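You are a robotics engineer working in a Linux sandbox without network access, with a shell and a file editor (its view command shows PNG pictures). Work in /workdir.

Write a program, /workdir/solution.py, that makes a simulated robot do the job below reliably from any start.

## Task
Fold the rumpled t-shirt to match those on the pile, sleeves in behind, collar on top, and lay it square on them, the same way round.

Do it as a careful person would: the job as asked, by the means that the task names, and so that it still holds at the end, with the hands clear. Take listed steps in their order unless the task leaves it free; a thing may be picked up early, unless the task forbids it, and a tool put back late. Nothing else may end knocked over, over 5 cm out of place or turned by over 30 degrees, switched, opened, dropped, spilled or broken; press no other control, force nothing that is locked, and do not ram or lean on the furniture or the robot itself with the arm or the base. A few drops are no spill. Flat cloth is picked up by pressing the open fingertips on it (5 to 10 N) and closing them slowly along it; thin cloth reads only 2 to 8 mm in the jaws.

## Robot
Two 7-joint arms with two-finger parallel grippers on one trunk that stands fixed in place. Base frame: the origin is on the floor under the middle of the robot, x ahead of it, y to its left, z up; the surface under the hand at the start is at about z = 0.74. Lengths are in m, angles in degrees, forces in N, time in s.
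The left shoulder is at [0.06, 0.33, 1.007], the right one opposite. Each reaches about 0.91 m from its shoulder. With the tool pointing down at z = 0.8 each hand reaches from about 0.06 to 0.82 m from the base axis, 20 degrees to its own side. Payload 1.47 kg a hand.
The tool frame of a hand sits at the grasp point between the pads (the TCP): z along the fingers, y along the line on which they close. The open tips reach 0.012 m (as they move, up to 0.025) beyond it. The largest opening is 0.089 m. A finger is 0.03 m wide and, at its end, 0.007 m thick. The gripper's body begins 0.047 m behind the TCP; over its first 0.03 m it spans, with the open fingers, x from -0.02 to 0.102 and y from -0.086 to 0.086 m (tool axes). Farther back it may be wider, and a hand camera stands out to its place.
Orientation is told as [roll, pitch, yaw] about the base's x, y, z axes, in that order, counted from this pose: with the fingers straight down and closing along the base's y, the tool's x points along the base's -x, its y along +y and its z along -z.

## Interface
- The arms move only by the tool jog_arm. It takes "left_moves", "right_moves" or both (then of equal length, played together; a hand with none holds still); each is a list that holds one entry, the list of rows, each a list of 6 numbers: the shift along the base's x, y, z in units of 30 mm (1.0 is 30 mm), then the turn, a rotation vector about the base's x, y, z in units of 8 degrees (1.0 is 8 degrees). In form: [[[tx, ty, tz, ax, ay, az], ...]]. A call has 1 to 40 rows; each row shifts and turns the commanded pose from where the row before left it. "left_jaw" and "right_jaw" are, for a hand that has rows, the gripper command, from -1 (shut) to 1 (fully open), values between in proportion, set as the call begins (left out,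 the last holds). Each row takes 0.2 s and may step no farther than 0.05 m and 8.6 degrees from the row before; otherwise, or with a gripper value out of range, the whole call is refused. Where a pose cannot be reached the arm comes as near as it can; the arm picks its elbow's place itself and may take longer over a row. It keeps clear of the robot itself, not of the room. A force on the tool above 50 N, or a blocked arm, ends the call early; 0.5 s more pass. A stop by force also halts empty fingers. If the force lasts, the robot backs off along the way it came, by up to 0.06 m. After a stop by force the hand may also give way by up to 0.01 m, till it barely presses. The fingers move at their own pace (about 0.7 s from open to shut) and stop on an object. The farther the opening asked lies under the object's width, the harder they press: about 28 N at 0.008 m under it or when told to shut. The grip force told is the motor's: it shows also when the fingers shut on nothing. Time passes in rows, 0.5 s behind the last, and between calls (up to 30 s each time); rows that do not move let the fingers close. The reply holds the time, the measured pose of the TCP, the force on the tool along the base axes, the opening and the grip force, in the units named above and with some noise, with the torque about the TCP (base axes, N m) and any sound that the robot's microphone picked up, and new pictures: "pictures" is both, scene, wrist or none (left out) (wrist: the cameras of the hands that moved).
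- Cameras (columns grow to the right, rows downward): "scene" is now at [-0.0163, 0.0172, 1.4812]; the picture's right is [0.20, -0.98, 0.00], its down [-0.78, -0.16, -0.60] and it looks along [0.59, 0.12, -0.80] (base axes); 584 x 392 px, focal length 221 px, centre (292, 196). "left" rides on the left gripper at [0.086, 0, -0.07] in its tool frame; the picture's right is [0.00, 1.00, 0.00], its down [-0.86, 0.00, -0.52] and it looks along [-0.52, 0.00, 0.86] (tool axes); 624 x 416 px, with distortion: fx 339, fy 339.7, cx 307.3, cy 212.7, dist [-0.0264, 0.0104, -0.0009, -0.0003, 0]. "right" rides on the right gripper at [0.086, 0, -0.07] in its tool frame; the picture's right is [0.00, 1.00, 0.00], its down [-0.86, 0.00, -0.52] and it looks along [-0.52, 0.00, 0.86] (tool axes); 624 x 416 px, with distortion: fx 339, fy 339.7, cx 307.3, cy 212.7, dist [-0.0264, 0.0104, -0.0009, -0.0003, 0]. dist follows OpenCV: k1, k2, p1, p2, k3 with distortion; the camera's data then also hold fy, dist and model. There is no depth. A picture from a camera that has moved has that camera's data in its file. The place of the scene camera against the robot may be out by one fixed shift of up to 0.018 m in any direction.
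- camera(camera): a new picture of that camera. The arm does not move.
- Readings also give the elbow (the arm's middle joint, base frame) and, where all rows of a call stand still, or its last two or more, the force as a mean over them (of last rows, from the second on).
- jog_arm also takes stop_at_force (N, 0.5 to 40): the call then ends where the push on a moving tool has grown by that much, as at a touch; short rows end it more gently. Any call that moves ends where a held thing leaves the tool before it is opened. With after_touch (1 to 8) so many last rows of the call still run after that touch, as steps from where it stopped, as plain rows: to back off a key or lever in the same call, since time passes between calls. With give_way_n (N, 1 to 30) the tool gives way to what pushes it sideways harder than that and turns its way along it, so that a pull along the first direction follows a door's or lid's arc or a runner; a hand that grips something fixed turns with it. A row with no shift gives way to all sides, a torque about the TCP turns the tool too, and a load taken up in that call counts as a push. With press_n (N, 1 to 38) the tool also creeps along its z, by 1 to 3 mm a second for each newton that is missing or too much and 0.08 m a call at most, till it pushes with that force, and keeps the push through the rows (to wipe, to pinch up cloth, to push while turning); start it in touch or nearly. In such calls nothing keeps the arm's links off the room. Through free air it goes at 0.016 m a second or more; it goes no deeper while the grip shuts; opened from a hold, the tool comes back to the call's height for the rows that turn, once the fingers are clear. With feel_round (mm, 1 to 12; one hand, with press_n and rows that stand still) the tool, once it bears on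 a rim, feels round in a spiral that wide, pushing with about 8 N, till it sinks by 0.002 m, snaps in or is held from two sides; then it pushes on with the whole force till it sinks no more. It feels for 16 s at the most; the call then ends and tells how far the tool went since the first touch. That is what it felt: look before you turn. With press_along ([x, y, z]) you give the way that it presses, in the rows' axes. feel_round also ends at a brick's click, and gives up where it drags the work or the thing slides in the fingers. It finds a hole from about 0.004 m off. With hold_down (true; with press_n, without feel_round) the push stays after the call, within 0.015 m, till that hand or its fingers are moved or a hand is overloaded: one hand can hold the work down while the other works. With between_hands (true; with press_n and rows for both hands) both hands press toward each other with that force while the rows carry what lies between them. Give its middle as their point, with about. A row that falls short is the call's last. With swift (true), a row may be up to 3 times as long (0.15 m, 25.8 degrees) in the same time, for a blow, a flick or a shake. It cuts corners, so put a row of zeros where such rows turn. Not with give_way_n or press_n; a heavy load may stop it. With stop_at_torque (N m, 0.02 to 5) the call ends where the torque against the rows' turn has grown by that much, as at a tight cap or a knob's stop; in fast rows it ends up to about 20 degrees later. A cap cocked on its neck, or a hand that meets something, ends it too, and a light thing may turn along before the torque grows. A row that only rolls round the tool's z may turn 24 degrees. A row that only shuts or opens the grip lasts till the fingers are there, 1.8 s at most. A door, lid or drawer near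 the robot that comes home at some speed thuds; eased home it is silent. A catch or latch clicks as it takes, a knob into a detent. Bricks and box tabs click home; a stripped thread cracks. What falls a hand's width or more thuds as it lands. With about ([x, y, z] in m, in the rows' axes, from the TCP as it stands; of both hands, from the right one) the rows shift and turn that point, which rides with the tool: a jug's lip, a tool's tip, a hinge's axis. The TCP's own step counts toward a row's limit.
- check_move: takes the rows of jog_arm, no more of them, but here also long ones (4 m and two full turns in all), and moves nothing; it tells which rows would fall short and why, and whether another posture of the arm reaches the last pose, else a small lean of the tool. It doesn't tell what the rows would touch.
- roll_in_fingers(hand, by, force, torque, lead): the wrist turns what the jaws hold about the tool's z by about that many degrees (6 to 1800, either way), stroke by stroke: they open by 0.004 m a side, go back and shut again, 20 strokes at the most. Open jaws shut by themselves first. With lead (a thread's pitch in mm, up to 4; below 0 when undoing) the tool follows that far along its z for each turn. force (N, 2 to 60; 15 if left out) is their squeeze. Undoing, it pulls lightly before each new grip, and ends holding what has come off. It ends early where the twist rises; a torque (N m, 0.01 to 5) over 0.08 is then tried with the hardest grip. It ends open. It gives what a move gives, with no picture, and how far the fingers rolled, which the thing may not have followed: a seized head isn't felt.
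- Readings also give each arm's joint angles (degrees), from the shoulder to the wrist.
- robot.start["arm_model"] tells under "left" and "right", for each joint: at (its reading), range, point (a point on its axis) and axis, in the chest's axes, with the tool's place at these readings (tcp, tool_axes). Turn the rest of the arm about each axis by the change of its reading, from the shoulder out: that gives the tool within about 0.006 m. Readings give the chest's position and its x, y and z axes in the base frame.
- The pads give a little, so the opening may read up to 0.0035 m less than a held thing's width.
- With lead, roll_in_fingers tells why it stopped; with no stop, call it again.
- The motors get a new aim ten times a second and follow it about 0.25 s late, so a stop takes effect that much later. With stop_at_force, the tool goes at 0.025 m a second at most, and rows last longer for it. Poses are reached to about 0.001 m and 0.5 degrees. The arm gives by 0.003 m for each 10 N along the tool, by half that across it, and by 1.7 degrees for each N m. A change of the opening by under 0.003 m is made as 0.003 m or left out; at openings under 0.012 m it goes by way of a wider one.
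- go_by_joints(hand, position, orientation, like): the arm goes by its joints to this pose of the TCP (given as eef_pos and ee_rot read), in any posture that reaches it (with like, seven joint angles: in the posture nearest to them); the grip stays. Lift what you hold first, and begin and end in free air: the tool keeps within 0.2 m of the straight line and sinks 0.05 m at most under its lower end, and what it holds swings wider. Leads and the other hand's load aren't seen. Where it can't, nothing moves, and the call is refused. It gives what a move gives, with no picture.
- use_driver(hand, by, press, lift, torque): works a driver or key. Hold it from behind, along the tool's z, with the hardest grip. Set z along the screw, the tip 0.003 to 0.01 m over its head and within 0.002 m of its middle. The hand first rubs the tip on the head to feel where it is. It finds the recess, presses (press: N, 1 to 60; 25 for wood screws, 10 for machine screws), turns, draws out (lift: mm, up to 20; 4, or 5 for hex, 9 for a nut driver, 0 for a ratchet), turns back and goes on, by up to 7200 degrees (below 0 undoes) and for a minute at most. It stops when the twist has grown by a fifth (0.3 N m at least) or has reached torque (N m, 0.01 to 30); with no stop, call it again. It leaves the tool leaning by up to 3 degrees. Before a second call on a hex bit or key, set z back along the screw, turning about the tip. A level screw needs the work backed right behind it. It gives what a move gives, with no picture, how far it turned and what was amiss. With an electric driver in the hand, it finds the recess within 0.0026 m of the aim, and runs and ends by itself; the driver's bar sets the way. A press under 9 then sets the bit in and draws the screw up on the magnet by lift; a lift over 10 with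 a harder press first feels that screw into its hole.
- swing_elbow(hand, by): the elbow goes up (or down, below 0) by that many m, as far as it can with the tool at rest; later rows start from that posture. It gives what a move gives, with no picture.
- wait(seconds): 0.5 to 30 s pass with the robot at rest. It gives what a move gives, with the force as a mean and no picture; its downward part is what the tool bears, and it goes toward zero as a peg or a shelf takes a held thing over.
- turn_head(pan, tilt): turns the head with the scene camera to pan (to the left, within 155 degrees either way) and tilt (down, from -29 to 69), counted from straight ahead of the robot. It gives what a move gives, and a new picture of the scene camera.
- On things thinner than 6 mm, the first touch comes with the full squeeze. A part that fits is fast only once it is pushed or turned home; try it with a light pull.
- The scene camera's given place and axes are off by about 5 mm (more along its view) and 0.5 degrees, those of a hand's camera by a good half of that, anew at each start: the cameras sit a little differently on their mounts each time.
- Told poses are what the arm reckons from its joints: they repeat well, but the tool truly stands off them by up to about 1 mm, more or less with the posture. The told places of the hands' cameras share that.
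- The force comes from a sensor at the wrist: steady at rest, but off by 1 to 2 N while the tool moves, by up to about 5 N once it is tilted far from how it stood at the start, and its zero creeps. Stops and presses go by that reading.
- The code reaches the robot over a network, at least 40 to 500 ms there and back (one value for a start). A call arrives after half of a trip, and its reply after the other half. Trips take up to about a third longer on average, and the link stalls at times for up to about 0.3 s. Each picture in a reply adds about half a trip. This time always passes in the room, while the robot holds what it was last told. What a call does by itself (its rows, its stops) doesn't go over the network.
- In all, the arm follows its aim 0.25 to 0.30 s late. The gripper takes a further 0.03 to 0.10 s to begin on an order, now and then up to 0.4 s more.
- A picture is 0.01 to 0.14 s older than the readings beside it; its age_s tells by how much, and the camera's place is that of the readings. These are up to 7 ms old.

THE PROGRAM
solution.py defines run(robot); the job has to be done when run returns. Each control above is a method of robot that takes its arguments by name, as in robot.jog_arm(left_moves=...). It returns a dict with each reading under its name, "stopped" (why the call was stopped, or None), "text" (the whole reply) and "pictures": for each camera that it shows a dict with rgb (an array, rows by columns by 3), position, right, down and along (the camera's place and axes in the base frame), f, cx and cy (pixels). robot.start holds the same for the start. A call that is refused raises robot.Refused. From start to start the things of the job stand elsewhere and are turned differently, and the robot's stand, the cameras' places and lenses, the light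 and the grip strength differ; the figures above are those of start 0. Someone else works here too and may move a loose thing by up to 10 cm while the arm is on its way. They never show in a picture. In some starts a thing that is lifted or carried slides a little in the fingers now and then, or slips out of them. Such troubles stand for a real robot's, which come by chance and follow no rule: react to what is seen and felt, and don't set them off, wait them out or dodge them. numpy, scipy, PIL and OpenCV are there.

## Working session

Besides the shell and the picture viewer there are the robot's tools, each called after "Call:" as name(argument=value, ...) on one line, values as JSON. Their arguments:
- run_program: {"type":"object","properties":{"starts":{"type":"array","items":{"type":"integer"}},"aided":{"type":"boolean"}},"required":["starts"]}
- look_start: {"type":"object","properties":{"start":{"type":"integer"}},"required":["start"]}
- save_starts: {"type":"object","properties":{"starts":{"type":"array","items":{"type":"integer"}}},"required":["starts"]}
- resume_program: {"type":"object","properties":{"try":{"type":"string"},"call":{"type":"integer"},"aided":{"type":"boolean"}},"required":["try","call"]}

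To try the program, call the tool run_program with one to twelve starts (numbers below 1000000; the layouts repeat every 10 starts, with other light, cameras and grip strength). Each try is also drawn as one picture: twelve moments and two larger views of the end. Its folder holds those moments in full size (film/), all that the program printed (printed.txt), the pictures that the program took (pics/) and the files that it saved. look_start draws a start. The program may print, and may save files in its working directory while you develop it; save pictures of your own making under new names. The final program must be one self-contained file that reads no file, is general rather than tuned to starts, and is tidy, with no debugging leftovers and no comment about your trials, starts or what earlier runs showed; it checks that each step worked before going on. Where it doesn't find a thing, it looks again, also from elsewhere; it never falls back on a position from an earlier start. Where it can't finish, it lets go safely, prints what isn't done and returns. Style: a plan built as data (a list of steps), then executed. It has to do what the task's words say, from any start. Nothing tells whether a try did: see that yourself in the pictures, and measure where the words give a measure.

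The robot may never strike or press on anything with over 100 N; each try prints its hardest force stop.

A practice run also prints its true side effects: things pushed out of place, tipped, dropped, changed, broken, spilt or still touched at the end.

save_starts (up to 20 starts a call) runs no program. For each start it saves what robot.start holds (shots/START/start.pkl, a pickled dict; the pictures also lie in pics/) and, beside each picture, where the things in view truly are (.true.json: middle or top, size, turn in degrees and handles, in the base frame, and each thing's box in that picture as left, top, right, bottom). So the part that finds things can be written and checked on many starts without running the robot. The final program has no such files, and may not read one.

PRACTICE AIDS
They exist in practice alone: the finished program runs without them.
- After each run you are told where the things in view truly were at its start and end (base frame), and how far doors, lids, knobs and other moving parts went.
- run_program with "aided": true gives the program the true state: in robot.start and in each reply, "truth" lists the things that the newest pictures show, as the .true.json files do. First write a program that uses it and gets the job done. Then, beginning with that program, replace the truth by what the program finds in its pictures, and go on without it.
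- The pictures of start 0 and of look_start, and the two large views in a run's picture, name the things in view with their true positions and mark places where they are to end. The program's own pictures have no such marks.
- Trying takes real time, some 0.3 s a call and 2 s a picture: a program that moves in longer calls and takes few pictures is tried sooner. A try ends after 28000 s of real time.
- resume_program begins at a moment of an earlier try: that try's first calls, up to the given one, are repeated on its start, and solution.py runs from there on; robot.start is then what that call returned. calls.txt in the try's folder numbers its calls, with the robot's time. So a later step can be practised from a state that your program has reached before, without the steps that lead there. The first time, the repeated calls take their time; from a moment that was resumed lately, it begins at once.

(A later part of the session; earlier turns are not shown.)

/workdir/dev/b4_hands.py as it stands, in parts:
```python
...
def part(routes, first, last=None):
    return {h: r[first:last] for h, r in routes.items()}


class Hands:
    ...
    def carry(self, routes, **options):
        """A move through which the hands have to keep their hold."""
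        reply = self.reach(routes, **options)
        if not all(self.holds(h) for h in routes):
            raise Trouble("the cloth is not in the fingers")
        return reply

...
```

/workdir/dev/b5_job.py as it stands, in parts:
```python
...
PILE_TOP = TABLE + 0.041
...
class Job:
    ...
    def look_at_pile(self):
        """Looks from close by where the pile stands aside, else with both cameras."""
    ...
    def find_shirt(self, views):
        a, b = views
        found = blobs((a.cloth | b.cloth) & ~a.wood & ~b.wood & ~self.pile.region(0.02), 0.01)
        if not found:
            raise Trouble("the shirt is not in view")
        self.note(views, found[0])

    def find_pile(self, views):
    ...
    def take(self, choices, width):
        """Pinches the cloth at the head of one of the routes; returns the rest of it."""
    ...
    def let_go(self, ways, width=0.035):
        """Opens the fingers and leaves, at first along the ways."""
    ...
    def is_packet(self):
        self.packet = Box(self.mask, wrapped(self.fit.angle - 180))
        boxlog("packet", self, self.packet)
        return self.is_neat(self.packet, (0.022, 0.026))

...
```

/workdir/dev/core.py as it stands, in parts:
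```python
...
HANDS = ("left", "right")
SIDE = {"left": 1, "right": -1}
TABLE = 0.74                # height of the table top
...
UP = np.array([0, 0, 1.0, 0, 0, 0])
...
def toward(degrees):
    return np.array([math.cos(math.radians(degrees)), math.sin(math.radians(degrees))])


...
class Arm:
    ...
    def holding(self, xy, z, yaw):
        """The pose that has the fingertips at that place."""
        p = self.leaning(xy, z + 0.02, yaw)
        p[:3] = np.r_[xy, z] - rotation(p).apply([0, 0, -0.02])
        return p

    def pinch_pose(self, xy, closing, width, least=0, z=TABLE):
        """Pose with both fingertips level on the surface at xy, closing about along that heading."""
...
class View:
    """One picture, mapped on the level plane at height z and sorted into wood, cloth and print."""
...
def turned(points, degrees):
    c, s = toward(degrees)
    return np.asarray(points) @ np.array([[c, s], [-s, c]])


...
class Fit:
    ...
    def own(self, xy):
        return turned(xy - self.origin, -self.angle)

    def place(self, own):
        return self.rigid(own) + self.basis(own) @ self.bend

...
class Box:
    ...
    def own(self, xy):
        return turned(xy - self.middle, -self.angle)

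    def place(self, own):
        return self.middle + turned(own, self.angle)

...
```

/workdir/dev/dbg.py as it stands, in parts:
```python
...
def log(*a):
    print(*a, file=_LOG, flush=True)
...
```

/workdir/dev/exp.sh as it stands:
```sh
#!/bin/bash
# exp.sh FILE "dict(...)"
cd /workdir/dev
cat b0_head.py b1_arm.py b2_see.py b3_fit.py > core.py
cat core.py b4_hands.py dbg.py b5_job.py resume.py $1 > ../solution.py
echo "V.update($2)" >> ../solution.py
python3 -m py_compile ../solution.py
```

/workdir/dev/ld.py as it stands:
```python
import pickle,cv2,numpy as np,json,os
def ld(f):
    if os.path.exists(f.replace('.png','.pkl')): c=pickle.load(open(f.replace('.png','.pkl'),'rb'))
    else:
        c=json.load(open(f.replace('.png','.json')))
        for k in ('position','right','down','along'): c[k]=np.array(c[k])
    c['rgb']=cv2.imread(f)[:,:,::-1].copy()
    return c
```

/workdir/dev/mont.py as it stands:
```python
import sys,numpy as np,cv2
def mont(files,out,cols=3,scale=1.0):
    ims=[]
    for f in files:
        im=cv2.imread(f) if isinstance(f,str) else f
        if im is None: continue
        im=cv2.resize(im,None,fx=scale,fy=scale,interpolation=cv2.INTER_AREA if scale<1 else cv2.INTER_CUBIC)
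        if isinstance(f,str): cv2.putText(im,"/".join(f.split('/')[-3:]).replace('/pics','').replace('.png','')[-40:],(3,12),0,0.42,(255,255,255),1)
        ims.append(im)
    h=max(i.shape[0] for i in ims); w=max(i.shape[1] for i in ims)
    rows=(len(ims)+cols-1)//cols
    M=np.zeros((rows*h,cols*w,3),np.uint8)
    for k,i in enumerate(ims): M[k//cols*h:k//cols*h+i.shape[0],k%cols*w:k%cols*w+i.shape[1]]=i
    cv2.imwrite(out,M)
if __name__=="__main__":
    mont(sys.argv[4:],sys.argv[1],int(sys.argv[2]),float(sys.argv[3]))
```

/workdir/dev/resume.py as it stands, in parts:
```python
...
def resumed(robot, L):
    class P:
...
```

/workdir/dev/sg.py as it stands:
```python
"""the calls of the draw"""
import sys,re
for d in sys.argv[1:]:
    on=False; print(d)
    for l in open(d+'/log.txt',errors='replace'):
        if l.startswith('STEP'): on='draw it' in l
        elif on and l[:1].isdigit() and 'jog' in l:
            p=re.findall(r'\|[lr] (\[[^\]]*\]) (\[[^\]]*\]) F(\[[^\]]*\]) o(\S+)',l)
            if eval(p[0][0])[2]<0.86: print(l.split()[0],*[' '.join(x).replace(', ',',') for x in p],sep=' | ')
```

```bash
cd /workdir/dev; grep -n "^V\b\|V = " *.py | head; cat x_pat.py; for r in 044_start76:104 044_start73:101 044_start75:102 044_start79:103; do d=${r%:*}; n=${r#*:}; grep -a "^$n " ../runs/$d/log.txt | cut -c1-40; grep -a -A8 "^$n " ../runs/$d/log.txt | grep -a "^pile \|^packet"|cut -c1-150; done; python3 story.py ../runs/044_start*; head -5 ../runs/044_start76/calls.txt
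```

```text
old_b5_008.py:286:V = {}
old_b5_010.py:233:V = {}
old_b5_011.py:252:V = {}
old_b5_024.py:407:V = dict(passes=3, calls=230, retreat=0.035, hem=1, draw=1, tipward=0.8, guard=dict(stop_at_force=5), unroll="a", short=0.005, shift=-0.012, tow=(0.045, 0.02), offset=np.array([0.008, -0.01]))
old_b5_034.py:456:V = dict(passes=3, calls=330, gain=0.15)
old_b5_037.py:479:V = dict(passes=6, calls=420)
old_b5_038.py:530:V = dict(passes=6, calls=480)
old_b5_039pre.py:540:V = dict(passes=6, calls=480)
x_collar.py:21:V.update(L=5, side=0.018, deep=0.03, slant=0, short=0.025, wide=0.004, shift=0, width=0.042, rise=0.45)
x_stack.py:57:V.update(L=1, z=0.017, twist=(0, 0), end=0.0, push=0.14, face=(0.125, 0.125), rays=(139, 160, 180), speed=0.16, lay=[(0.12, 0.05), (0.0, 0.055), (-0.06, 0.04)])

def tz(H,tag):
    r=H.call('camera',camera='scene')
    t=[t for t in r['truth'] if 'own_corners' in t][0]; print(tag,t['top_z'],t['centre'],t['corners'],t['lies_open'])
    return [np.array(t['middle'][:2] if 'middle' in t else t['centre'][:2]) for t in r['truth'] if 'folded' in t['name']][0]
PILE_TOP=TABLE+0.041
def run(robot):
    H=Hands(robot); A=H.arm['left']
    c=tz(H,'before'); H.wall=c[1]+0.19
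    p = pose((max(c[0]-0.1,0.36), c[1]-0.06), 1.12, 180, (30, 6))
    def shot():
        route = H.prepare([{"left": [p, p + UP * 0.01]}])
        H.reach(part(route, 0, 1), {"left": JAW_SPAN}, rest=2, pictures="wrist")
    top=pose(c+[0,-0.02],0.9,90)
    for rows,z in ((((-0.07,1),(0.025,-1)),0.034),(((-0.05,1),(0.05,-1)),0.031)):
        R=H.prepare([{'left':[top,top-UP*0.1]}]); yaw=R['left'][0][3]
        H.reach({'left':[pose(c,0.87,yaw)]},{'left':0.05})
        route=[pose(c+[x,y*way],PILE_TOP+h,yaw) for x,way in rows for y in np.linspace(-0.08,0.08,5) for h in (0.07,z,z,0.07,0.07)]
        r=H.move({'left':route}); print(r['stopped'])
        H.move({'left':[pose(c+[0,-0.1],1.0,yaw)]})
        tz(H,'after'); shot()
104 jog_arm t 271.7 real 2.5 stop None |
packet [0.741 0.074] [0.228 0.227] angle -1.1 flare -1.6 jut 0.012 print 0.0058 [-0.023 -0.013] creases 3
packet [0.741 0.074] [0.228 0.227] angle -1.1 flare -1.6 jut 0.012 print 0.0058 [-0.023 -0.013] creases 3
101 jog_arm t 266.7 real 2.4 stop None |
packet [ 0.688 -0.001] [0.224 0.212] angle -3.6 flare 1.6 jut 0.008 print 0.0042 [-0.02  -0.007] creases 48
packet [ 0.688 -0.001] [0.224 0.212] angle -3.6 flare 1.6 jut 0.008 print 0.0042 [-0.02  -0.007] creases 48
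102 jog_arm t 268.2 real 2.4 stop None |
packet [ 0.69  -0.053] [0.215 0.21 ] angle -1.8 flare 0.3 jut 0.012 print 0.0058 [-0.033  0.002] creases 32
packet [ 0.69  -0.053] [0.215 0.21 ] angle -1.8 flare 0.3 jut 0.012 print 0.0058 [-0.033  0.002] creases 32
103 jog_arm t 295.0 real 2.7 stop None |
packet [ 0.675 -0.04 ] [0.227 0.208] angle -0.3 flare 1.9 jut 0.008 print 0.0050 [-0.044 -0.002] creases 21
packet [ 0.675 -0.04 ] [0.227 0.208] angle -0.3 flare 1.9 jut 0.008 print 0.0050 [-0.044 -0.002] creases 21
70: a126 o20 h128 |@8 a126 o20 h128 OPEN |@22 a88 o49 h200 OPEN |@36 a79 o92 h345 HEM b4 c4 t228/257 j53 d-19 |L@50 a183 o94 j-1 d10 |R@62 a182 o90 j4 d16 |COL@74 |FETCH@86 |STACK@97 |PAT@109 |BACK@118 END None
71: a298 o19 h81 |@8 a298 o19 h81 OPEN |@22 a75 o50 h204 OPEN |@36 a80 o81 h311 HEM b8 c18 t219/201 |@50 a181 o89 h342 SLEEVES b11 c3 t223/223 |@64 a181 o89 h342 HEM b4 c8 t222/208 |@78 a180 o91 h344 HEM b6 c12 t223/197 |@92 a178 o90 h332 SLEEVES b30 c20 t213/215 |@106 a180 o85 h332 HEM b7 c11 t225/201 j44 d-8 |L@120 a179 o87 j-3 d22 |R@132 a178 o93 j6 d7 |COL@144 |FETCH@156 TROUBLE a move ended early (stopped in row 2 (le |FETCH@167 |STACK@178 |PAT@190 |BACK@199 END None
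72: a271 o19 h84 |@8 a271 o19 h84 OPEN |@23 a73 o48 h178 OPEN |@38 a82 o82 h344 HEM b5 c14 t229/213 j54 d-4 |L@52 a179 o92 j9 d5 |R@64 a178 o94 j9 d-1 |COL@77 a178 o46 j12 d92 AFRESH fold collar end over h226 |@90 a89 o29 h226 UNFOLD |@105 a359 o73 h220 OPEN |@120 a268 o55 h212 OPEN |@135 a176 o65 h247 OPEN b59 c36 t209/200 |@150 a181 o79 h324 HEM b61 c78 t200/223 |@164 a175 o85 h335 SLEEVES b46 c28 t250/222 |@179 a179 o83 h340 HEM b2 c7 t223/221 j46 d-6 |L@193 a180 o92 j-4 d9 |R@205 a179 o94 j4 d5 |COL@218 |FETCH@230 |STACK@244 |PAT@257 |BACK@267 END None
73: a158 o19 h183 |@9 a158 o19 h183 OPEN |@24 a77 o48 h194 OPEN |@39 a82 o83 h339 HEM b11 c8 t201/217 j43 d-9 |L@53 a178 o92 j-1 d13 |R@66 a177 o95 j1 d6 |COL@78 |FETCH@90 |STACK@101 |PAT@114 |BACK@125 END None
74: a297 o19 h85 |@8 a297 o19 h85 OPEN |@22 a74 o46 h173 OPEN |@37 a82 o82 h332 HEM b9 c8 t198/214 j44 d-20 |L@51 MISSED ['right'] a179 o94 j2 d3 |R@68 a178 o93 j7 d-2 |COL@80 a179 o46 j14 d91 AFRESH fold collar end over h216 |@93 a269 o29 h216 UNFOLD |@107 a358 o68 h227 OPEN |@121 a89 o56 h171 OPEN |@135 a86 o50 h169 OPEN |@149 a163 o67 h222 OPEN |@163 a0 o70 h288 HEM b95 c74 t217/176 |@177 a11 o81 h319 SLEEVES SIDE |@191 a89 o79 h332 HEM b87 c52 t191/171 |@205 a181 o79 h336 HEM b71 c79 t174/160 |@219 a180 o80 h336 SLEEVES b25 c17 t237/211 |@233 a180 o88 h338 HEM b2 c8 t232/218 j50 d-12 |L@247 a180 o93 j1 d8 |R@259 a179 o91 j-6 d10 |COL@271 |FETCH@283 |STACK@294 |PAT@306 |BACK@315 END None
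75: a265 o19 h83 |@9 a265 o19 h83 OPEN |@25 a77 o48 h178 OPEN |@40 a84 o73 h341 HEM b5 c6 t234/256 j56 d-12 |L@54 a180 o96 j5 d6 |R@67 a179 o94 j0 d6 |COL@79 |FETCH@91 |STACK@102 |PAT@115 |BACK@126 END None
76: a306 o20 h80 |@9 a306 o20 h80 OPEN |@24 a73 o50 h173 OPEN |@39 a59 o71 h343 HEM b3 c23 t216/216 j44 d-10 |L@53 a179 o93 j1 d4 |R@65 a178 o95 j6 d0 |COL@78 |FETCH@90 |STACK@104 |PAT@117 |BACK@127 END None
77: a271 o19 h85 |@9 a271 o19 h85 OPEN |@24 a295 o43 h68 OPEN |@40 a81 o88 h337 HEM b14 c10 t213/215 j41 d-8 |L@54 a182 o92 j0 d9 |R@66 a181 o95 j6 d6 |COL@79 |FETCH@91 |STACK@105 |PAT@118 |BACK@128 END None
78: a303 o20 h79 |@9 a303 o20 h79 OPEN |@24 a76 o49 h187 OPEN |@39 a81 o81 h332 HEM b27 c55 t195/211 |@54 a179 o90 h322 SLEEVES b32 c28 t212/220 |@69 a180 o86 h336 HEM b3 c6 t222/222 j45 d-6 |L@83 a181 o89 j-1 d14 |R@95 a178 o91 j-3 d7 |COL@108 |FETCH@120 |STACK@134 |PAT@147 |BACK@157 END None
79: a292 o18 h81 |@9 a292 o18 h81 OPEN |@25 a74 o45 h171 OPEN |@41 a85 o76 h323 HEM b11 c16 t219/256 j50 d-17 |L@55 a181 o94 j3 d7 |R@68 a180 o92 j5 d11 |COL@80 |FETCH@92 |STACK@103 |PAT@117 |BACK@128 END None
1 3.1 s go_by_joints
2 4.5 s go_by_joints
3 9.2 s go_by_joints
4 10.8 s jog_arm
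5 13.0 s go_by_joints
```

```bash
cd /workdir/dev; cat packs.py; python3 packs.py 300 5 "pile up" ../runs/039_start* ../runs/044_start*; grep -a "^packet" ../runs/044_start72/log.txt ../runs/044_start74/log.txt | uniq | cut -c1-170
```

```text
"""packs.py px cols STEPNAME RUNS: top view of the look that follows the last such step"""
import sys,re,glob
from core import *
from ld import ld
from mont import mont
px,cols,name=int(sys.argv[1]),int(sys.argv[2]),sys.argv[3]; ims=[]
for d in sys.argv[4:]:
    n=0; hit=None; armed=False; last=None
    for l in open(d+'/log.txt',errors='replace'):
        if l[:1].isdigit(): n=int(l.split()[0])
        elif l.startswith('STEP'): armed=name in l and (hit is None or 'slide' not in name)
        elif armed and l.startswith(('packet','pile ')):
            v=[float(x) for x in re.findall(r'-?\d+\.\d*',l)]; hit=(n,v[:2],l.startswith('pile')); armed=False
    if not hit: continue
    n,c,pile=hit
    cam=ld(d+'/c%03d_left.png'%n); z=0.795 if pile else 0.755
    g=np.linspace(0.16,-0.16,px); P=np.dstack([c[0]+g[:,None]+0*g,c[1]+g[None]+0*g[:,None],np.full((px,px),z)])
    u,v=project(cam,P); im=cv2.remap(cam['rgb'][:,:,::-1].copy(),u,v,cv2.INTER_CUBIC)
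    im=np.clip(im*(200/np.percentile(im[...,2],90)),0,255).astype(np.uint8)
    cv2.putText(im,d.split('start')[-1]+' c%d'%n,(3,14),0,0.5,(255,255,255),1); ims.append(im)
mont(ims,'/tmp/m.png',cols)
../runs/044_start72/log.txt:packet [0.559 0.003] [0.476 0.217] angle -2.4 flare -0.0 jut 0.014 print 0.0000 None creases 113
../runs/044_start72/log.txt:packet [0.68  0.004] [0.23  0.234] angle 0.7 flare 2.3 jut 0.008 print 0.0051 [-0.029 -0.004] creases 19
../runs/044_start72/log.txt:packet [ 0.555 -0.019] [0.47  0.204] angle -0.7 flare -1.0 jut 0.015 print 0.0000 None creases 119
../runs/044_start72/log.txt:packet [ 0.674 -0.021] [0.231 0.21 ] angle 0.8 flare 0.9 jut 0.005 print 0.0053 [-0.03   0.004] creases 12
../runs/044_start72/log.txt:packet [ 0.675 -0.022] [0.23  0.208] angle 1.0 flare 0.7 jut 0.005 print 0.0053 [-0.031  0.003] creases 11
../runs/044_start74/log.txt:packet [0.589 0.012] [0.475 0.217] angle -1.4 flare -1.0 jut 0.017 print 0.0000 None creases 129
../runs/044_start74/log.txt:packet [0.714 0.017] [0.232 0.232] angle 2.5 flare 0.5 jut 0.006 print 0.0050 [-0.038 -0.012] creases 26
../runs/044_start74/log.txt:packet [0.584 0.005] [0.477 0.192] angle -0.6 flare 0.3 jut 0.016 print 0.0000 None creases 117
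../runs/044_start74/log.txt:packet [0.719 0.002] [0.218 0.193] angle 1.5 flare -2.7 jut 0.003 print 0.0042 [-0.017 -0.003] creases 30
../runs/044_start74/log.txt:packet [0.719 0.003] [0.217 0.194] angle 1.3 flare -2.8 jut 0.002 print 0.0043 [-0.017 -0.004] creases 29
```

View /tmp/m.png

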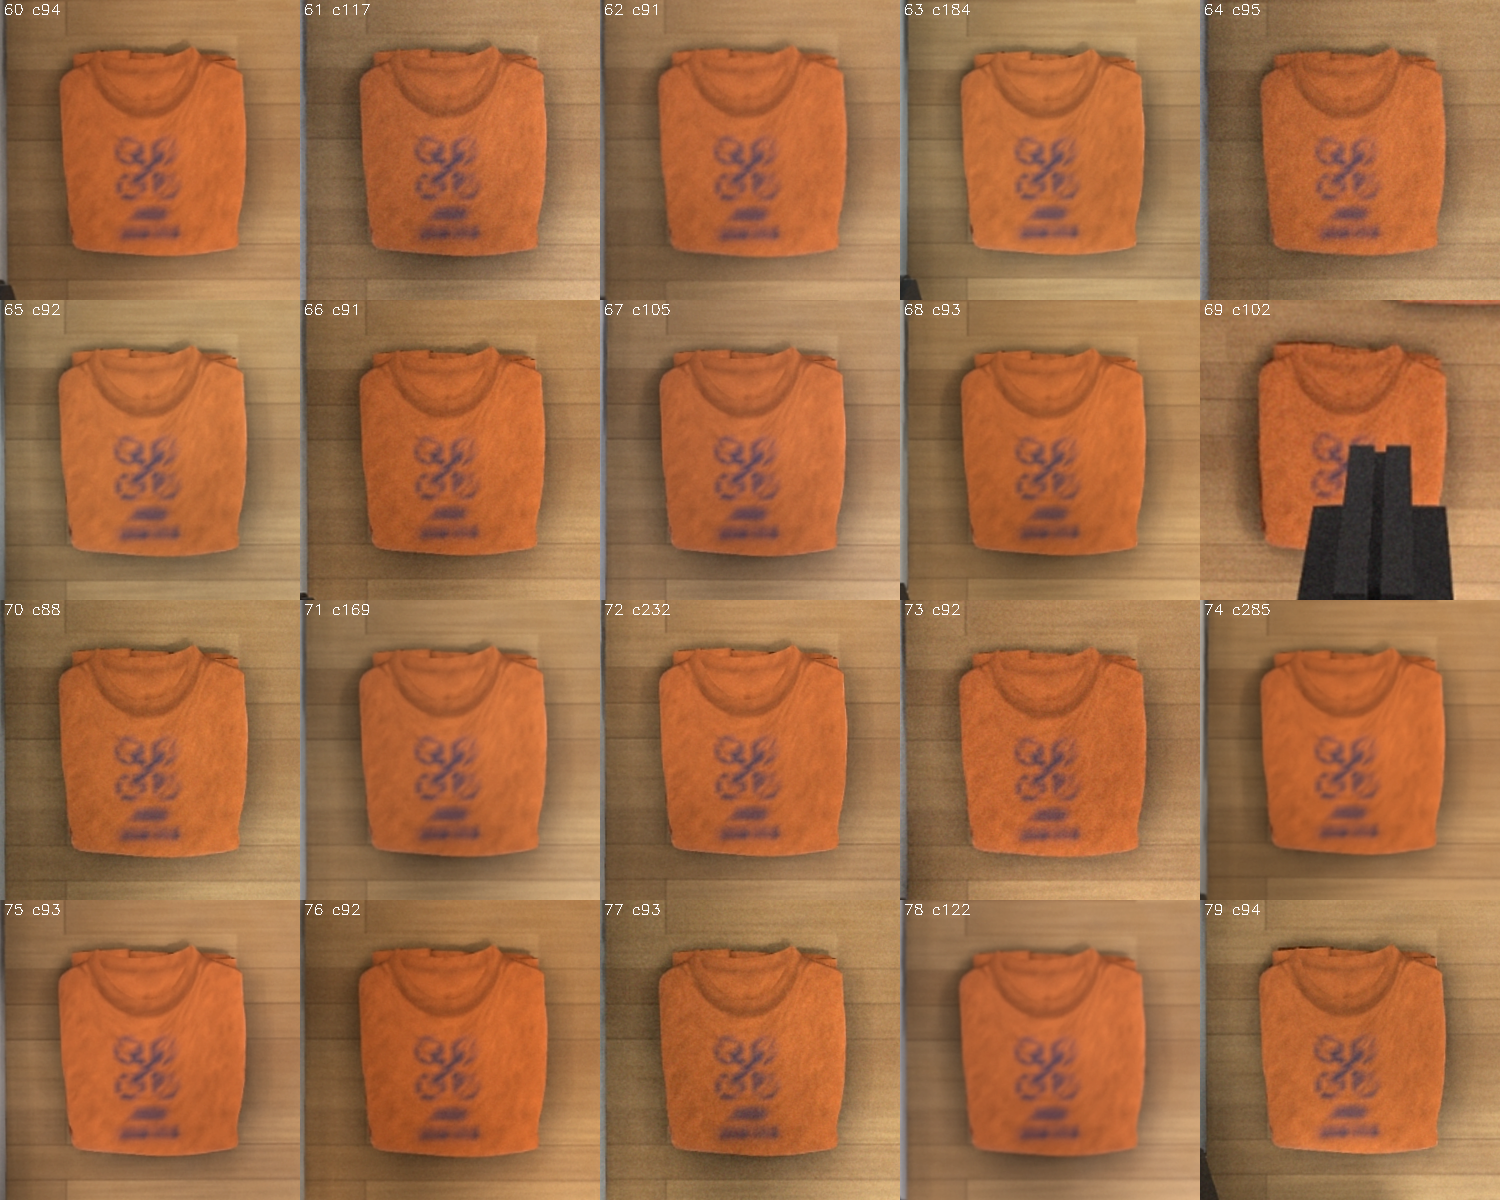

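```bash
cd /workdir/dev; sed -i "s/armed=name in l and (hit is None or 'slide' not in name)/armed=name in l and (hit is None or ('slide' not in name and 'collar' not in name))/" packs.py; python3 packs.py 260 5 "collar end" ../runs/039_start* ../runs/044_start*
```

```text
(no output)
```

View /tmp/m.png

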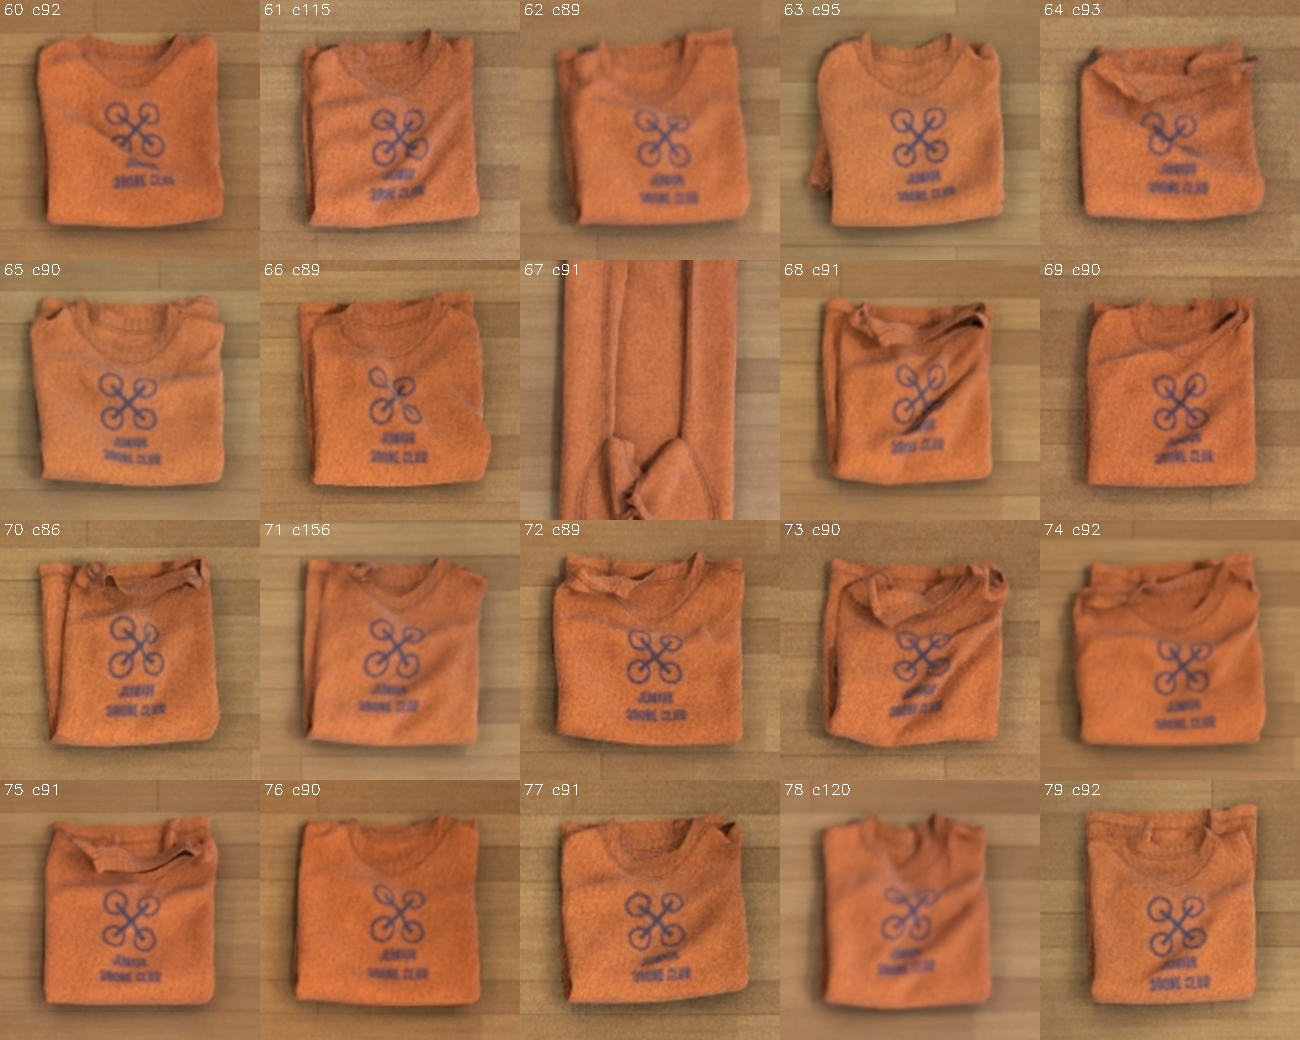

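```bash
cd /workdir/dev; python3 story.py ../runs/036_start30 ../runs/037_start48 ../runs/038_start52 | grep -o "^[0-9]*:\|STACK@[0-9]*"; 
cat > x_draw.py <<'E'
V = {}
def begin(robot):
    t = round(robot.start["time"], 1)
    J = resumed(robot, STATES[t][0])
    J.pile_at = np.array(STATES[t][1]); J.home = J.pile; J.pile_moved = True
    views = [View(robot.start["pictures"][h]) for h in HANDS]
    J.find_pile(views); J.find_shirt(views)
    class F: angle = 180
    J.fit = F
    J.is_packet()
    return J

def stack(self):
    packet, pile = self.packet, self.pile
    width, inset = V["grip"]
    def route(hand, closing):
        arm, out = self.arm[hand], toward(packet.angle + 139 * SIDE[hand])
        rays = packet.edge - packet.middle
        xy = packet.edge[np.argmax(rays @ out - 3 * np.abs(rays @ turned(out, 90)))] - out * inset
        grip = arm.pinch_pose(xy, packet.angle + closing * SIDE[hand], width) + UP * 0.006
        (end, y), yaw = packet.own(xy), grip[3] + pile.angle - packet.angle
        over = *V["over"], (end + V["end"], 0.022)
        return [grip, arm.holding(xy, TABLE + V["lift"], grip[3])] + [arm.holding(pile.place([x, y]), PILE_TOP + z, yaw) for x, z in over]
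    routes = self.take(({h: route(h, closing) for h in HANDS} for closing in (139, 160, 180)), width)
    self.on_pile, self.patted = True, False
    if V["split"]:
        for i in range(len(routes["left"])):
            self.hands.carry(part(routes, i, i + 1), speed=V["speed"], pictures="both" if i in (0, 1, 2) else "none")
    else:
        self.hands.carry(routes, speed=V["speed"])
    self.let_go({h: (0, 0) for h in HANDS})

def experiment(robot):
    J = begin(robot)
    log("STEP draw it onto the pile")
    stack(J)
    J.look_at_pile()
    log("STEP pat it smooth"); log("END None")
V.update(grip=(0.045, 0.02), over=((0.12, 0.05), (0, 0.055), (-0.06, 0.04)), end=0, lift=0.06, speed=0.16, split=False)
E
cat > states.py <<'E'
import re,sys
S={}
for r in sys.argv[1:]:
    d,n=r.split(':'); last=None
    for l in open('../runs/'+d+'/log.txt',errors='replace'):
        if l.startswith('pile '): last=[float(x) for x in re.findall(r'-?\d+\.\d*',l)][:2]
        if l.startswith(n+' '): S[float(l.split()[3])]=(int(d[-1]),last); break
print('STATES =',S)
E
python3 states.py 044_start76:104 044_start73:101 044_start75:102 044_start79:103
```

```text
30:
STACK@105
48:
STACK@160
STACK@328
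52:
STACK@233
STATES = {271.7: (6, [0.472, 0.078]), 266.7: (3, [0.42, 0.015]), 268.2: (5, [0.442, -0.044]), 295.0: (9, [0.4, -0.036])}
```

```bash
cd /workdir/dev; python3 states.py 044_start76:104 044_start73:101 044_start75:102 044_start79:103 036_start30:105 037_start48:328 038_start52:233 044_start70:97 >> x_draw.py; tail -1 x_draw.py; ./exp.sh x_draw.py "split=True"
```

```text
STATES = {271.7: (6, [0.472, 0.078]), 266.7: (3, [0.42, 0.015]), 268.2: (5, [0.442, -0.044]), 295.0: (9, [0.4, -0.036]), 247.1: (0, [0.482, 0.012]), 865.2: (8, [0.43, 0.058]), 600.6: (2, [0.416, -0.009]), 232.3: (0, [0.488, -0.0])}
```

Call:
resume_program(try="044_start76", call=104, aided=true)

```text
start 76: the program ran to its end; ended at 312 s after 17 calls; force stops 0; side effects: club pile was pushed out of place; picture: runs/045_start76/film.png
truly, at the start (base frame, m): rumpled orange t-shirt middle [0.623, 0.22, 0.766], its own corners (two of the hem, then the upper outer ends) [[0.583, 0.176, 0.746], [0.588, 0.23, 0.742], [0.646, 0.193, 0.741], [0.563, 0.353, 0.747]], the middle of its top edge [0.644, 0.271, 0.742], 20% lying open; red plug middle [0.598, -0.25, 0.746], turned -90.0 degrees; folded orange t-shirt middle [0.554, 0.607, 0.771], turned -89.0 degrees; folded orange t-shirt middle [0.563, 0.612, 0.75], turned -91.0 degrees
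truly, at the end (base frame, m): rumpled orange t-shirt middle [0.463, 0.07, 0.792], its own corners (two of the hem, then the upper outer ends) [[0.585, 0.109, 0.798], [0.574, 0.003, 0.786], [0.489, 0.109, 0.79], [0.491, 0.065, 0.792]], the middle of its top edge [0.566, 0.054, 0.797], 30% lying open
```

```bash
cd /workdir/dev; python3 sg.py ../runs/045_start76; grep -a "^pile\|^packet\|ERR\|Error" ../runs/045_start76/log.txt | cut -c1-200; ls ../runs/045_start76/*.png; cat mont.py
```

```text
../runs/045_start76
3 | [0.6486,0.1591,0.8294] [0.2,-0.2,-132.2] [0.5,-0.1,0.3] 0.0451 | [0.6438,-0.0087,0.8294] [0.1,0.3,129.5] [-0.9,0.4,0.3] 0.0449
4 | [0.6488,0.1577,0.7777] [-0.2,0.1,-132.2] [0.3,0.3,0.7] 0.0451 | [0.6427,-0.0095,0.7774] [-0.1,-0.2,130.0] [-0.7,0.1,0.7] 0.0449
5 | [0.6488,0.1578,0.774] [-0.1,0.1,-132.2] [0.4,0.2,3.0] 0.0451 | [0.6438,-0.0092,0.7728] [-0.3,-0.1,130.0] [-1.6,-0.2,3.3] 0.0449
6 | [0.6502,0.1557,0.7742] [0.2,0.2,-132.5] [1.4,-1.5,5.8] 0.0059 | [0.645,-0.0064,0.7735] [-0.7,-0.3,129.9] [1.0,3.3,5.4] 0.0048
7 | [0.6465,0.159,0.8155] [-0.2,-0.5,-131.8] [0.7,-3.3,-0.1] 0.0033 | [0.6413,-0.0112,0.8144] [0.4,-0.2,130.0] [-0.3,3.6,0.0] 0.0048
8 | [0.5907,0.162,0.85] [0.0,0.3,-131.1] [0.5,-3.0,0.0] 0.0033 | [0.5905,-0.0076,0.8497] [0.3,0.0,130.8] [-0.8,3.5,-0.5] 0.0048
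9 | [0.4718,0.1611,0.857] [0.0,-0.1,-130.7] [0.8,-2.8,0.3] 0.0033 | [0.472,-0.0075,0.858] [-0.2,0.5,131.1] [-0.5,3.1,-0.3] 0.0048
10 | [0.4107,0.1607,0.8405] [0.0,-0.1,-130.6] [1.0,-2.6,0.1] 0.0033 | [0.4114,-0.0074,0.8401] [0.1,-0.1,131.0] [-0.5,2.4,0.2] 0.0048
11 | [0.3768,0.1605,0.8245] [0.3,0.2,-131.1] [1.3,-2.5,1.5] 0.0033 | [0.3758,-0.0077,0.8234] [0.0,-0.2,131.5] [0.2,2.6,0.6] 0.0048
pile [0.471 0.078] [0.234 0.204] angle 0.2 flare 2.3 jut 0.004 print 0.0034 [-0.045  0.008] creases 17
packet [0.742 0.074] [0.229 0.227] angle -1.2 flare -1.9 jut 0.011 print 0.0059 [-0.023 -0.012] creases 3
pile [0.472 0.07 ] [0.237 0.224] angle -4.6 flare -0.4 jut 0.003 print 0.0049 [-0.044 -0.015] creases 14
../runs/045_start76/c007_left.png
../runs/045_start76/c007_right.png
../runs/045_start76/c007_scene.png
../runs/045_start76/c008_left.png
../runs/045_start76/c008_right.png
../runs/045_start76/c008_scene.png
../runs/045_start76/c009_left.png
../runs/045_start76/c009_right.png
../runs/045_start76/c009_scene.png
../runs/045_start76/c017_left.png
../runs/045_start76/c017_right.png
../runs/045_start76/film.png
import sys,numpy as np,cv2
def mont(files,out,cols=3,scale=1.0):
    ims=[]
    for f in files:
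        im=cv2.imread(f) if isinstance(f,str) else f
        if im is None: continue
        im=cv2.resize(im,None,fx=scale,fy=scale,interpolation=cv2.INTER_AREA if scale<1 else cv2.INTER_CUBIC)
        if isinstance(f,str): cv2.putText(im,"/".join(f.split('/')[-3:]).replace('/pics','').replace('.png','')[-40:],(3,12),0,0.42,(255,255,255),1)
        ims.append(im)
    h=max(i.shape[0] for i in ims); w=max(i.shape[1] for i in ims)
    rows=(len(ims)+cols-1)//cols
    M=np.zeros((rows*h,cols*w,3),np.uint8)
    for k,i in enumerate(ims): M[k//cols*h:k//cols*h+i.shape[0],k%cols*w:k%cols*w+i.shape[1]]=i
    cv2.imwrite(out,M)
if __name__=="__main__":
    mont(sys.argv[4:],sys.argv[1],int(sys.argv[2]),float(sys.argv[3]))
```

```bash
cd /workdir/dev; python3 - <<'E'
import cv2
from mont import mont
d='../runs/045_start76/'
ims=[]
for n in (7,8,9):
    s=cv2.imread(d+'c%03d_scene.png'%n); ims+= [cv2.resize(s[90:290,190:490],(624,416),interpolation=cv2.INTER_CUBIC), d+'c%03d_left.png'%n, d+'c%03d_right.png'%n]
mont(ims,'/tmp/m.png',3,0.8)
E
```

```text
(no output)
```

View /tmp/m.png

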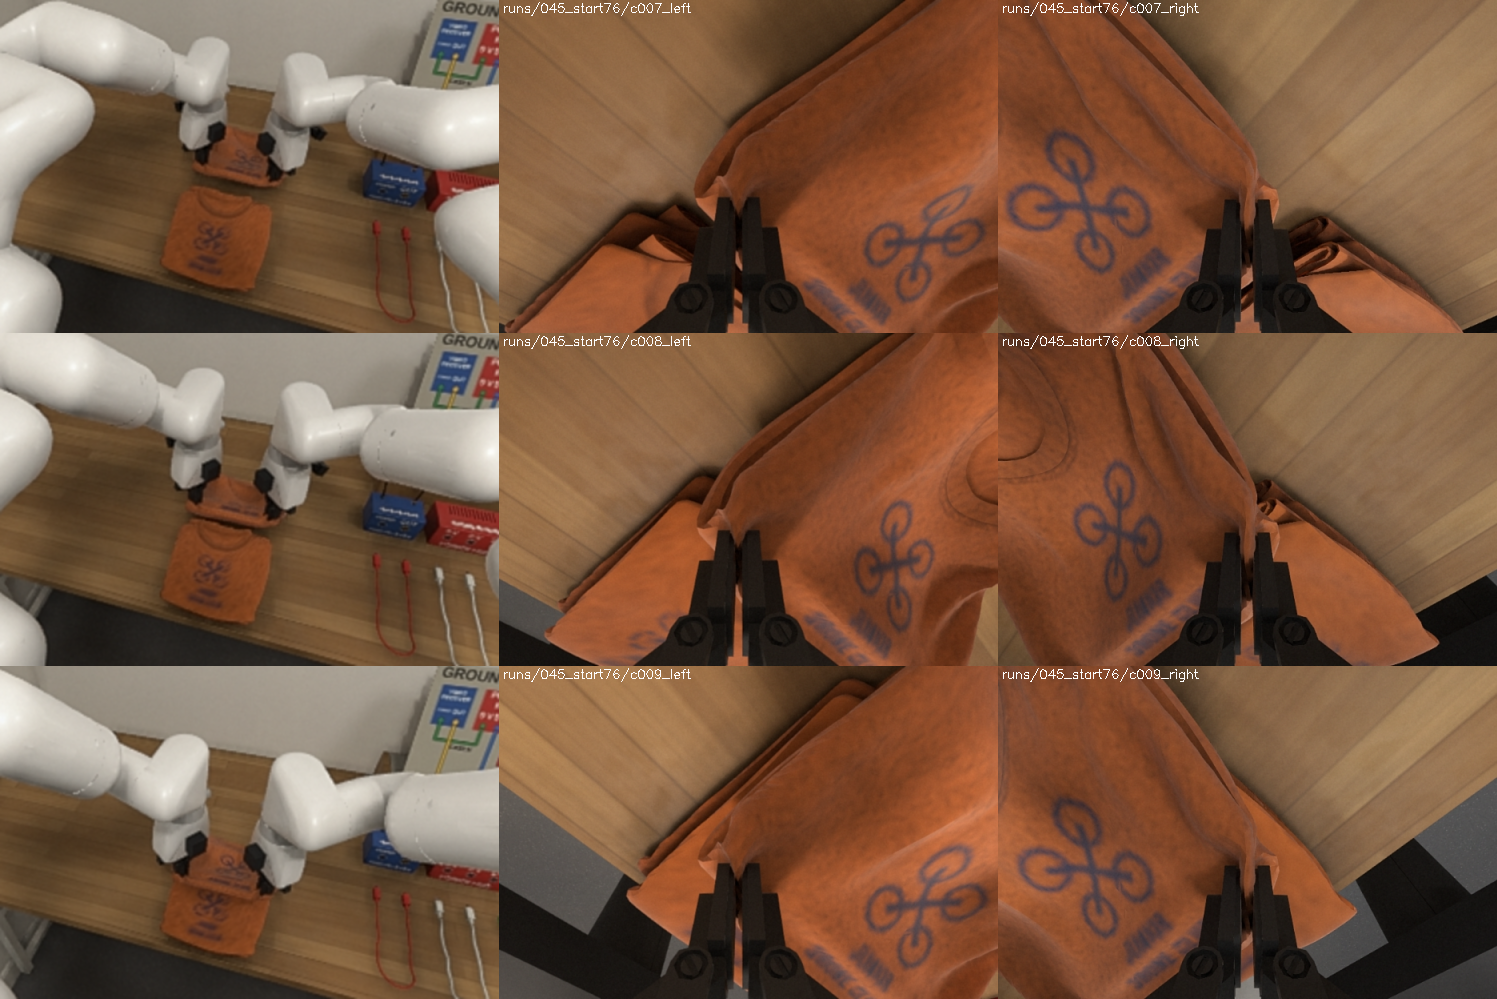

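```bash
cd /workdir/dev; cat > dr.py <<'E'
"""result of draw experiments"""
import sys,re,ast,numpy as np
from core import turned
for d in sys.argv[1:]:
    O=[]; T=None; P=[]; pl=[]; var=''
    for l in open(d+'/log.txt',errors='replace'):
        if l.startswith('variant'): var=l[8:].strip()
        if l[:1].isdigit():
            cur=[]; p=re.findall(r'\|[lr] (\[[^\]]*\]) \[[^\]]*\] F(\[[^\]]*\]) o(\S+)',l)
            if any(0.0003<float(x[2])<0.02 for x in p): O.append('%.0f/%.0f'%tuple(float(x[2])*1e4 for x in p))
        elif l.startswith('   truth'): T=ast.literal_eval(l[9:])
        elif l.startswith('   piletruth'): cur.append(ast.literal_eval(l[13:])); P=cur
        elif l.startswith('pile '): pl.append([float(x) for x in re.findall(r'-?\d+\.\d*',l)])
        elif l.startswith('ERR') or 'Error' in l or 'Trouble' in l: print(l.strip())
    a,b=pl[0],pl[-1]; o=turned(np.array(b[:2])-a[:2],-a[4])*1000
    s='%s %s o %s | moved %.0f %.0f %.1f size %.0f x %.0f jut %.0f print %.0f %.0f'%(d[-11:-8],d[-2:],' '.join(O),*o,b[4]-a[4],b[2]*1e3,b[3]*1e3,b[6]*1e3,b[8]*1e3,b[9]*1e3)
    if len(P)>1: P=sorted(P,key=lambda p:-p['centre'][2]); s+=' shear %.0f %.0f'%tuple((np.array(P[0]['centre'][:2])-P[-1]['centre'][:2])*1000)
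    s+=' | mid %.0f %.0f'%tuple(turned(np.array(T['centre'][:2])-a[:2],-a[4])*1000)+' hem '+' '.join('%.0f'%(turned(np.array(c[:2])-a[:2],-a[4])[0]*1000) for c in T['own_corners'][:2])
    print(s)
E
python3 dr.py ../runs/045_start76; grep -a "truth" ../runs/045_start76/log.txt | tail -1; ./exp.sh x_draw.py "grip=(0.06,0.02)"
```

```text
045 76 o 59/48 33/48 33/48 33/48 33/48 33/48 | moved 1 -8 -4.8 size 237 x 224 jut 3 print -44 -15 shear -10 1 | mid -8 -8 hem 114 103
   truth {'centre': [0.463, 0.07, 0.792], 'corners': [[0.357, -0.022, 0.791], [0.582, -0.047, 0.781], [0.599, 0.162, 0.788], [0.371, 0.181, 0.793]], 'top_z': 0.822, 'own_corners': [[0.585, 0.109, 0.798], [0.574, 0.003, 0.786], [0.489, 0.109, 0.79], [0.491, 0.065, 0.792]], 'lies_open': 0.3, 'neck': [0.566, 0.054, 0.797]}
```

Call:
resume_program(try="044_start76", call=104, aided=true)

```text
start 76: the program ran to its end; ended at 308 s after 13 calls; force stops 0; side effects: club pile was pushed out of place; picture: runs/046_start76/film.png
truly, at the start (base frame, m): rumpled orange t-shirt middle [0.623, 0.22, 0.766], its own corners (two of the hem, then the upper outer ends) [[0.583, 0.176, 0.746], [0.588, 0.23, 0.742], [0.646, 0.193, 0.741], [0.563, 0.353, 0.747]], the middle of its top edge [0.644, 0.271, 0.742], 20% lying open; red plug middle [0.598, -0.25, 0.746], turned -90.0 degrees; folded orange t-shirt middle [0.554, 0.607, 0.771], turned -89.0 degrees; folded orange t-shirt middle [0.563, 0.612, 0.75], turned -91.0 degrees
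truly, at the end (base frame, m): rumpled orange t-shirt middle [0.453, 0.077, 0.792], its own corners (two of the hem, then the upper outer ends) [[0.568, 0.119, 0.797], [0.566, 0.018, 0.785], [0.475, 0.119, 0.789], [0.482, 0.07, 0.791]], the middle of its top edge [0.558, 0.064, 0.799], 29% lying open
```

```bash
cd /workdir/dev; python3 dr.py ../runs/046_start76; ./exp.sh x_draw.py "grip=(0.045,0.012)"
```

```text
046 76 o 79/79 77/79 | moved -9 -4 -1.5 size 238 x 221 jut 3 print -44 -14 | mid -18 -1 hem 97 95
```

Call:
resume_program(try="044_start76", call=104, aided=true)

```text
start 76: the program ran to its end; ended at 307 s after 13 calls; force stops 0; side effects: club pile was pushed out of place; picture: runs/047_start76/film.png
truly, at the start (base frame, m): rumpled orange t-shirt middle [0.623, 0.22, 0.766], its own corners (two of the hem, then the upper outer ends) [[0.583, 0.176, 0.746], [0.588, 0.23, 0.742], [0.646, 0.193, 0.741], [0.563, 0.353, 0.747]], the middle of its top edge [0.644, 0.271, 0.742], 20% lying open; red plug middle [0.598, -0.25, 0.746], turned -90.0 degrees; folded orange t-shirt middle [0.554, 0.607, 0.771], turned -89.0 degrees; folded orange t-shirt middle [0.563, 0.612, 0.75], turned -91.0 degrees
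truly, at the end (base frame, m): rumpled orange t-shirt middle [0.458, 0.076, 0.792], its own corners (two of the hem, then the upper outer ends) [[0.575, 0.122, 0.794], [0.569, 0.017, 0.785], [0.481, 0.118, 0.788], [0.491, 0.069, 0.791]], the middle of its top edge [0.566, 0.062, 0.798], 29% lying open
```

```bash
cd /workdir/dev; python3 dr.py ../runs/047_start76; ./exp.sh x_draw.py "grip=(0.07,0.026)"
```

```text
047 76 o 73/64 64/64 | moved -5 -3 -3.4 size 238 x 222 jut 3 print -40 -14 | mid -13 -2 hem 104 98
```

Call:
resume_program(try="044_start76", call=104, aided=true)

```text
start 76: the program ran to its end; ended at 308 s after 14 calls; force stops 0; side effects: club pile was pushed out of place; picture: runs/048_start76/film.png
truly, at the start (base frame, m): rumpled orange t-shirt middle [0.623, 0.22, 0.766], its own corners (two of the hem, then the upper outer ends) [[0.583, 0.176, 0.746], [0.588, 0.23, 0.742], [0.646, 0.193, 0.741], [0.563, 0.353, 0.747]], the middle of its top edge [0.644, 0.271, 0.742], 20% lying open; red plug middle [0.598, -0.25, 0.746], turned -90.0 degrees; folded orange t-shirt middle [0.554, 0.607, 0.771], turned -89.0 degrees; folded orange t-shirt middle [0.563, 0.612, 0.75], turned -91.0 degrees
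truly, at the end (base frame, m): rumpled orange t-shirt middle [0.445, 0.077, 0.792], its own corners (two of the hem, then the upper outer ends) [[0.554, 0.119, 0.796], [0.559, 0.022, 0.786], [0.468, 0.118, 0.79], [0.471, 0.071, 0.791]], the middle of its top edge [0.549, 0.065, 0.799], 29% lying open
```

```bash
cd /workdir/dev; python3 dr.py ../runs/048_start76
```

```text
048 76 o 88/79 84/77 | moved -12 -3 -2.6 size 239 x 222 jut 3 print -48 -14 | mid -26 -1 hem 83 88
```

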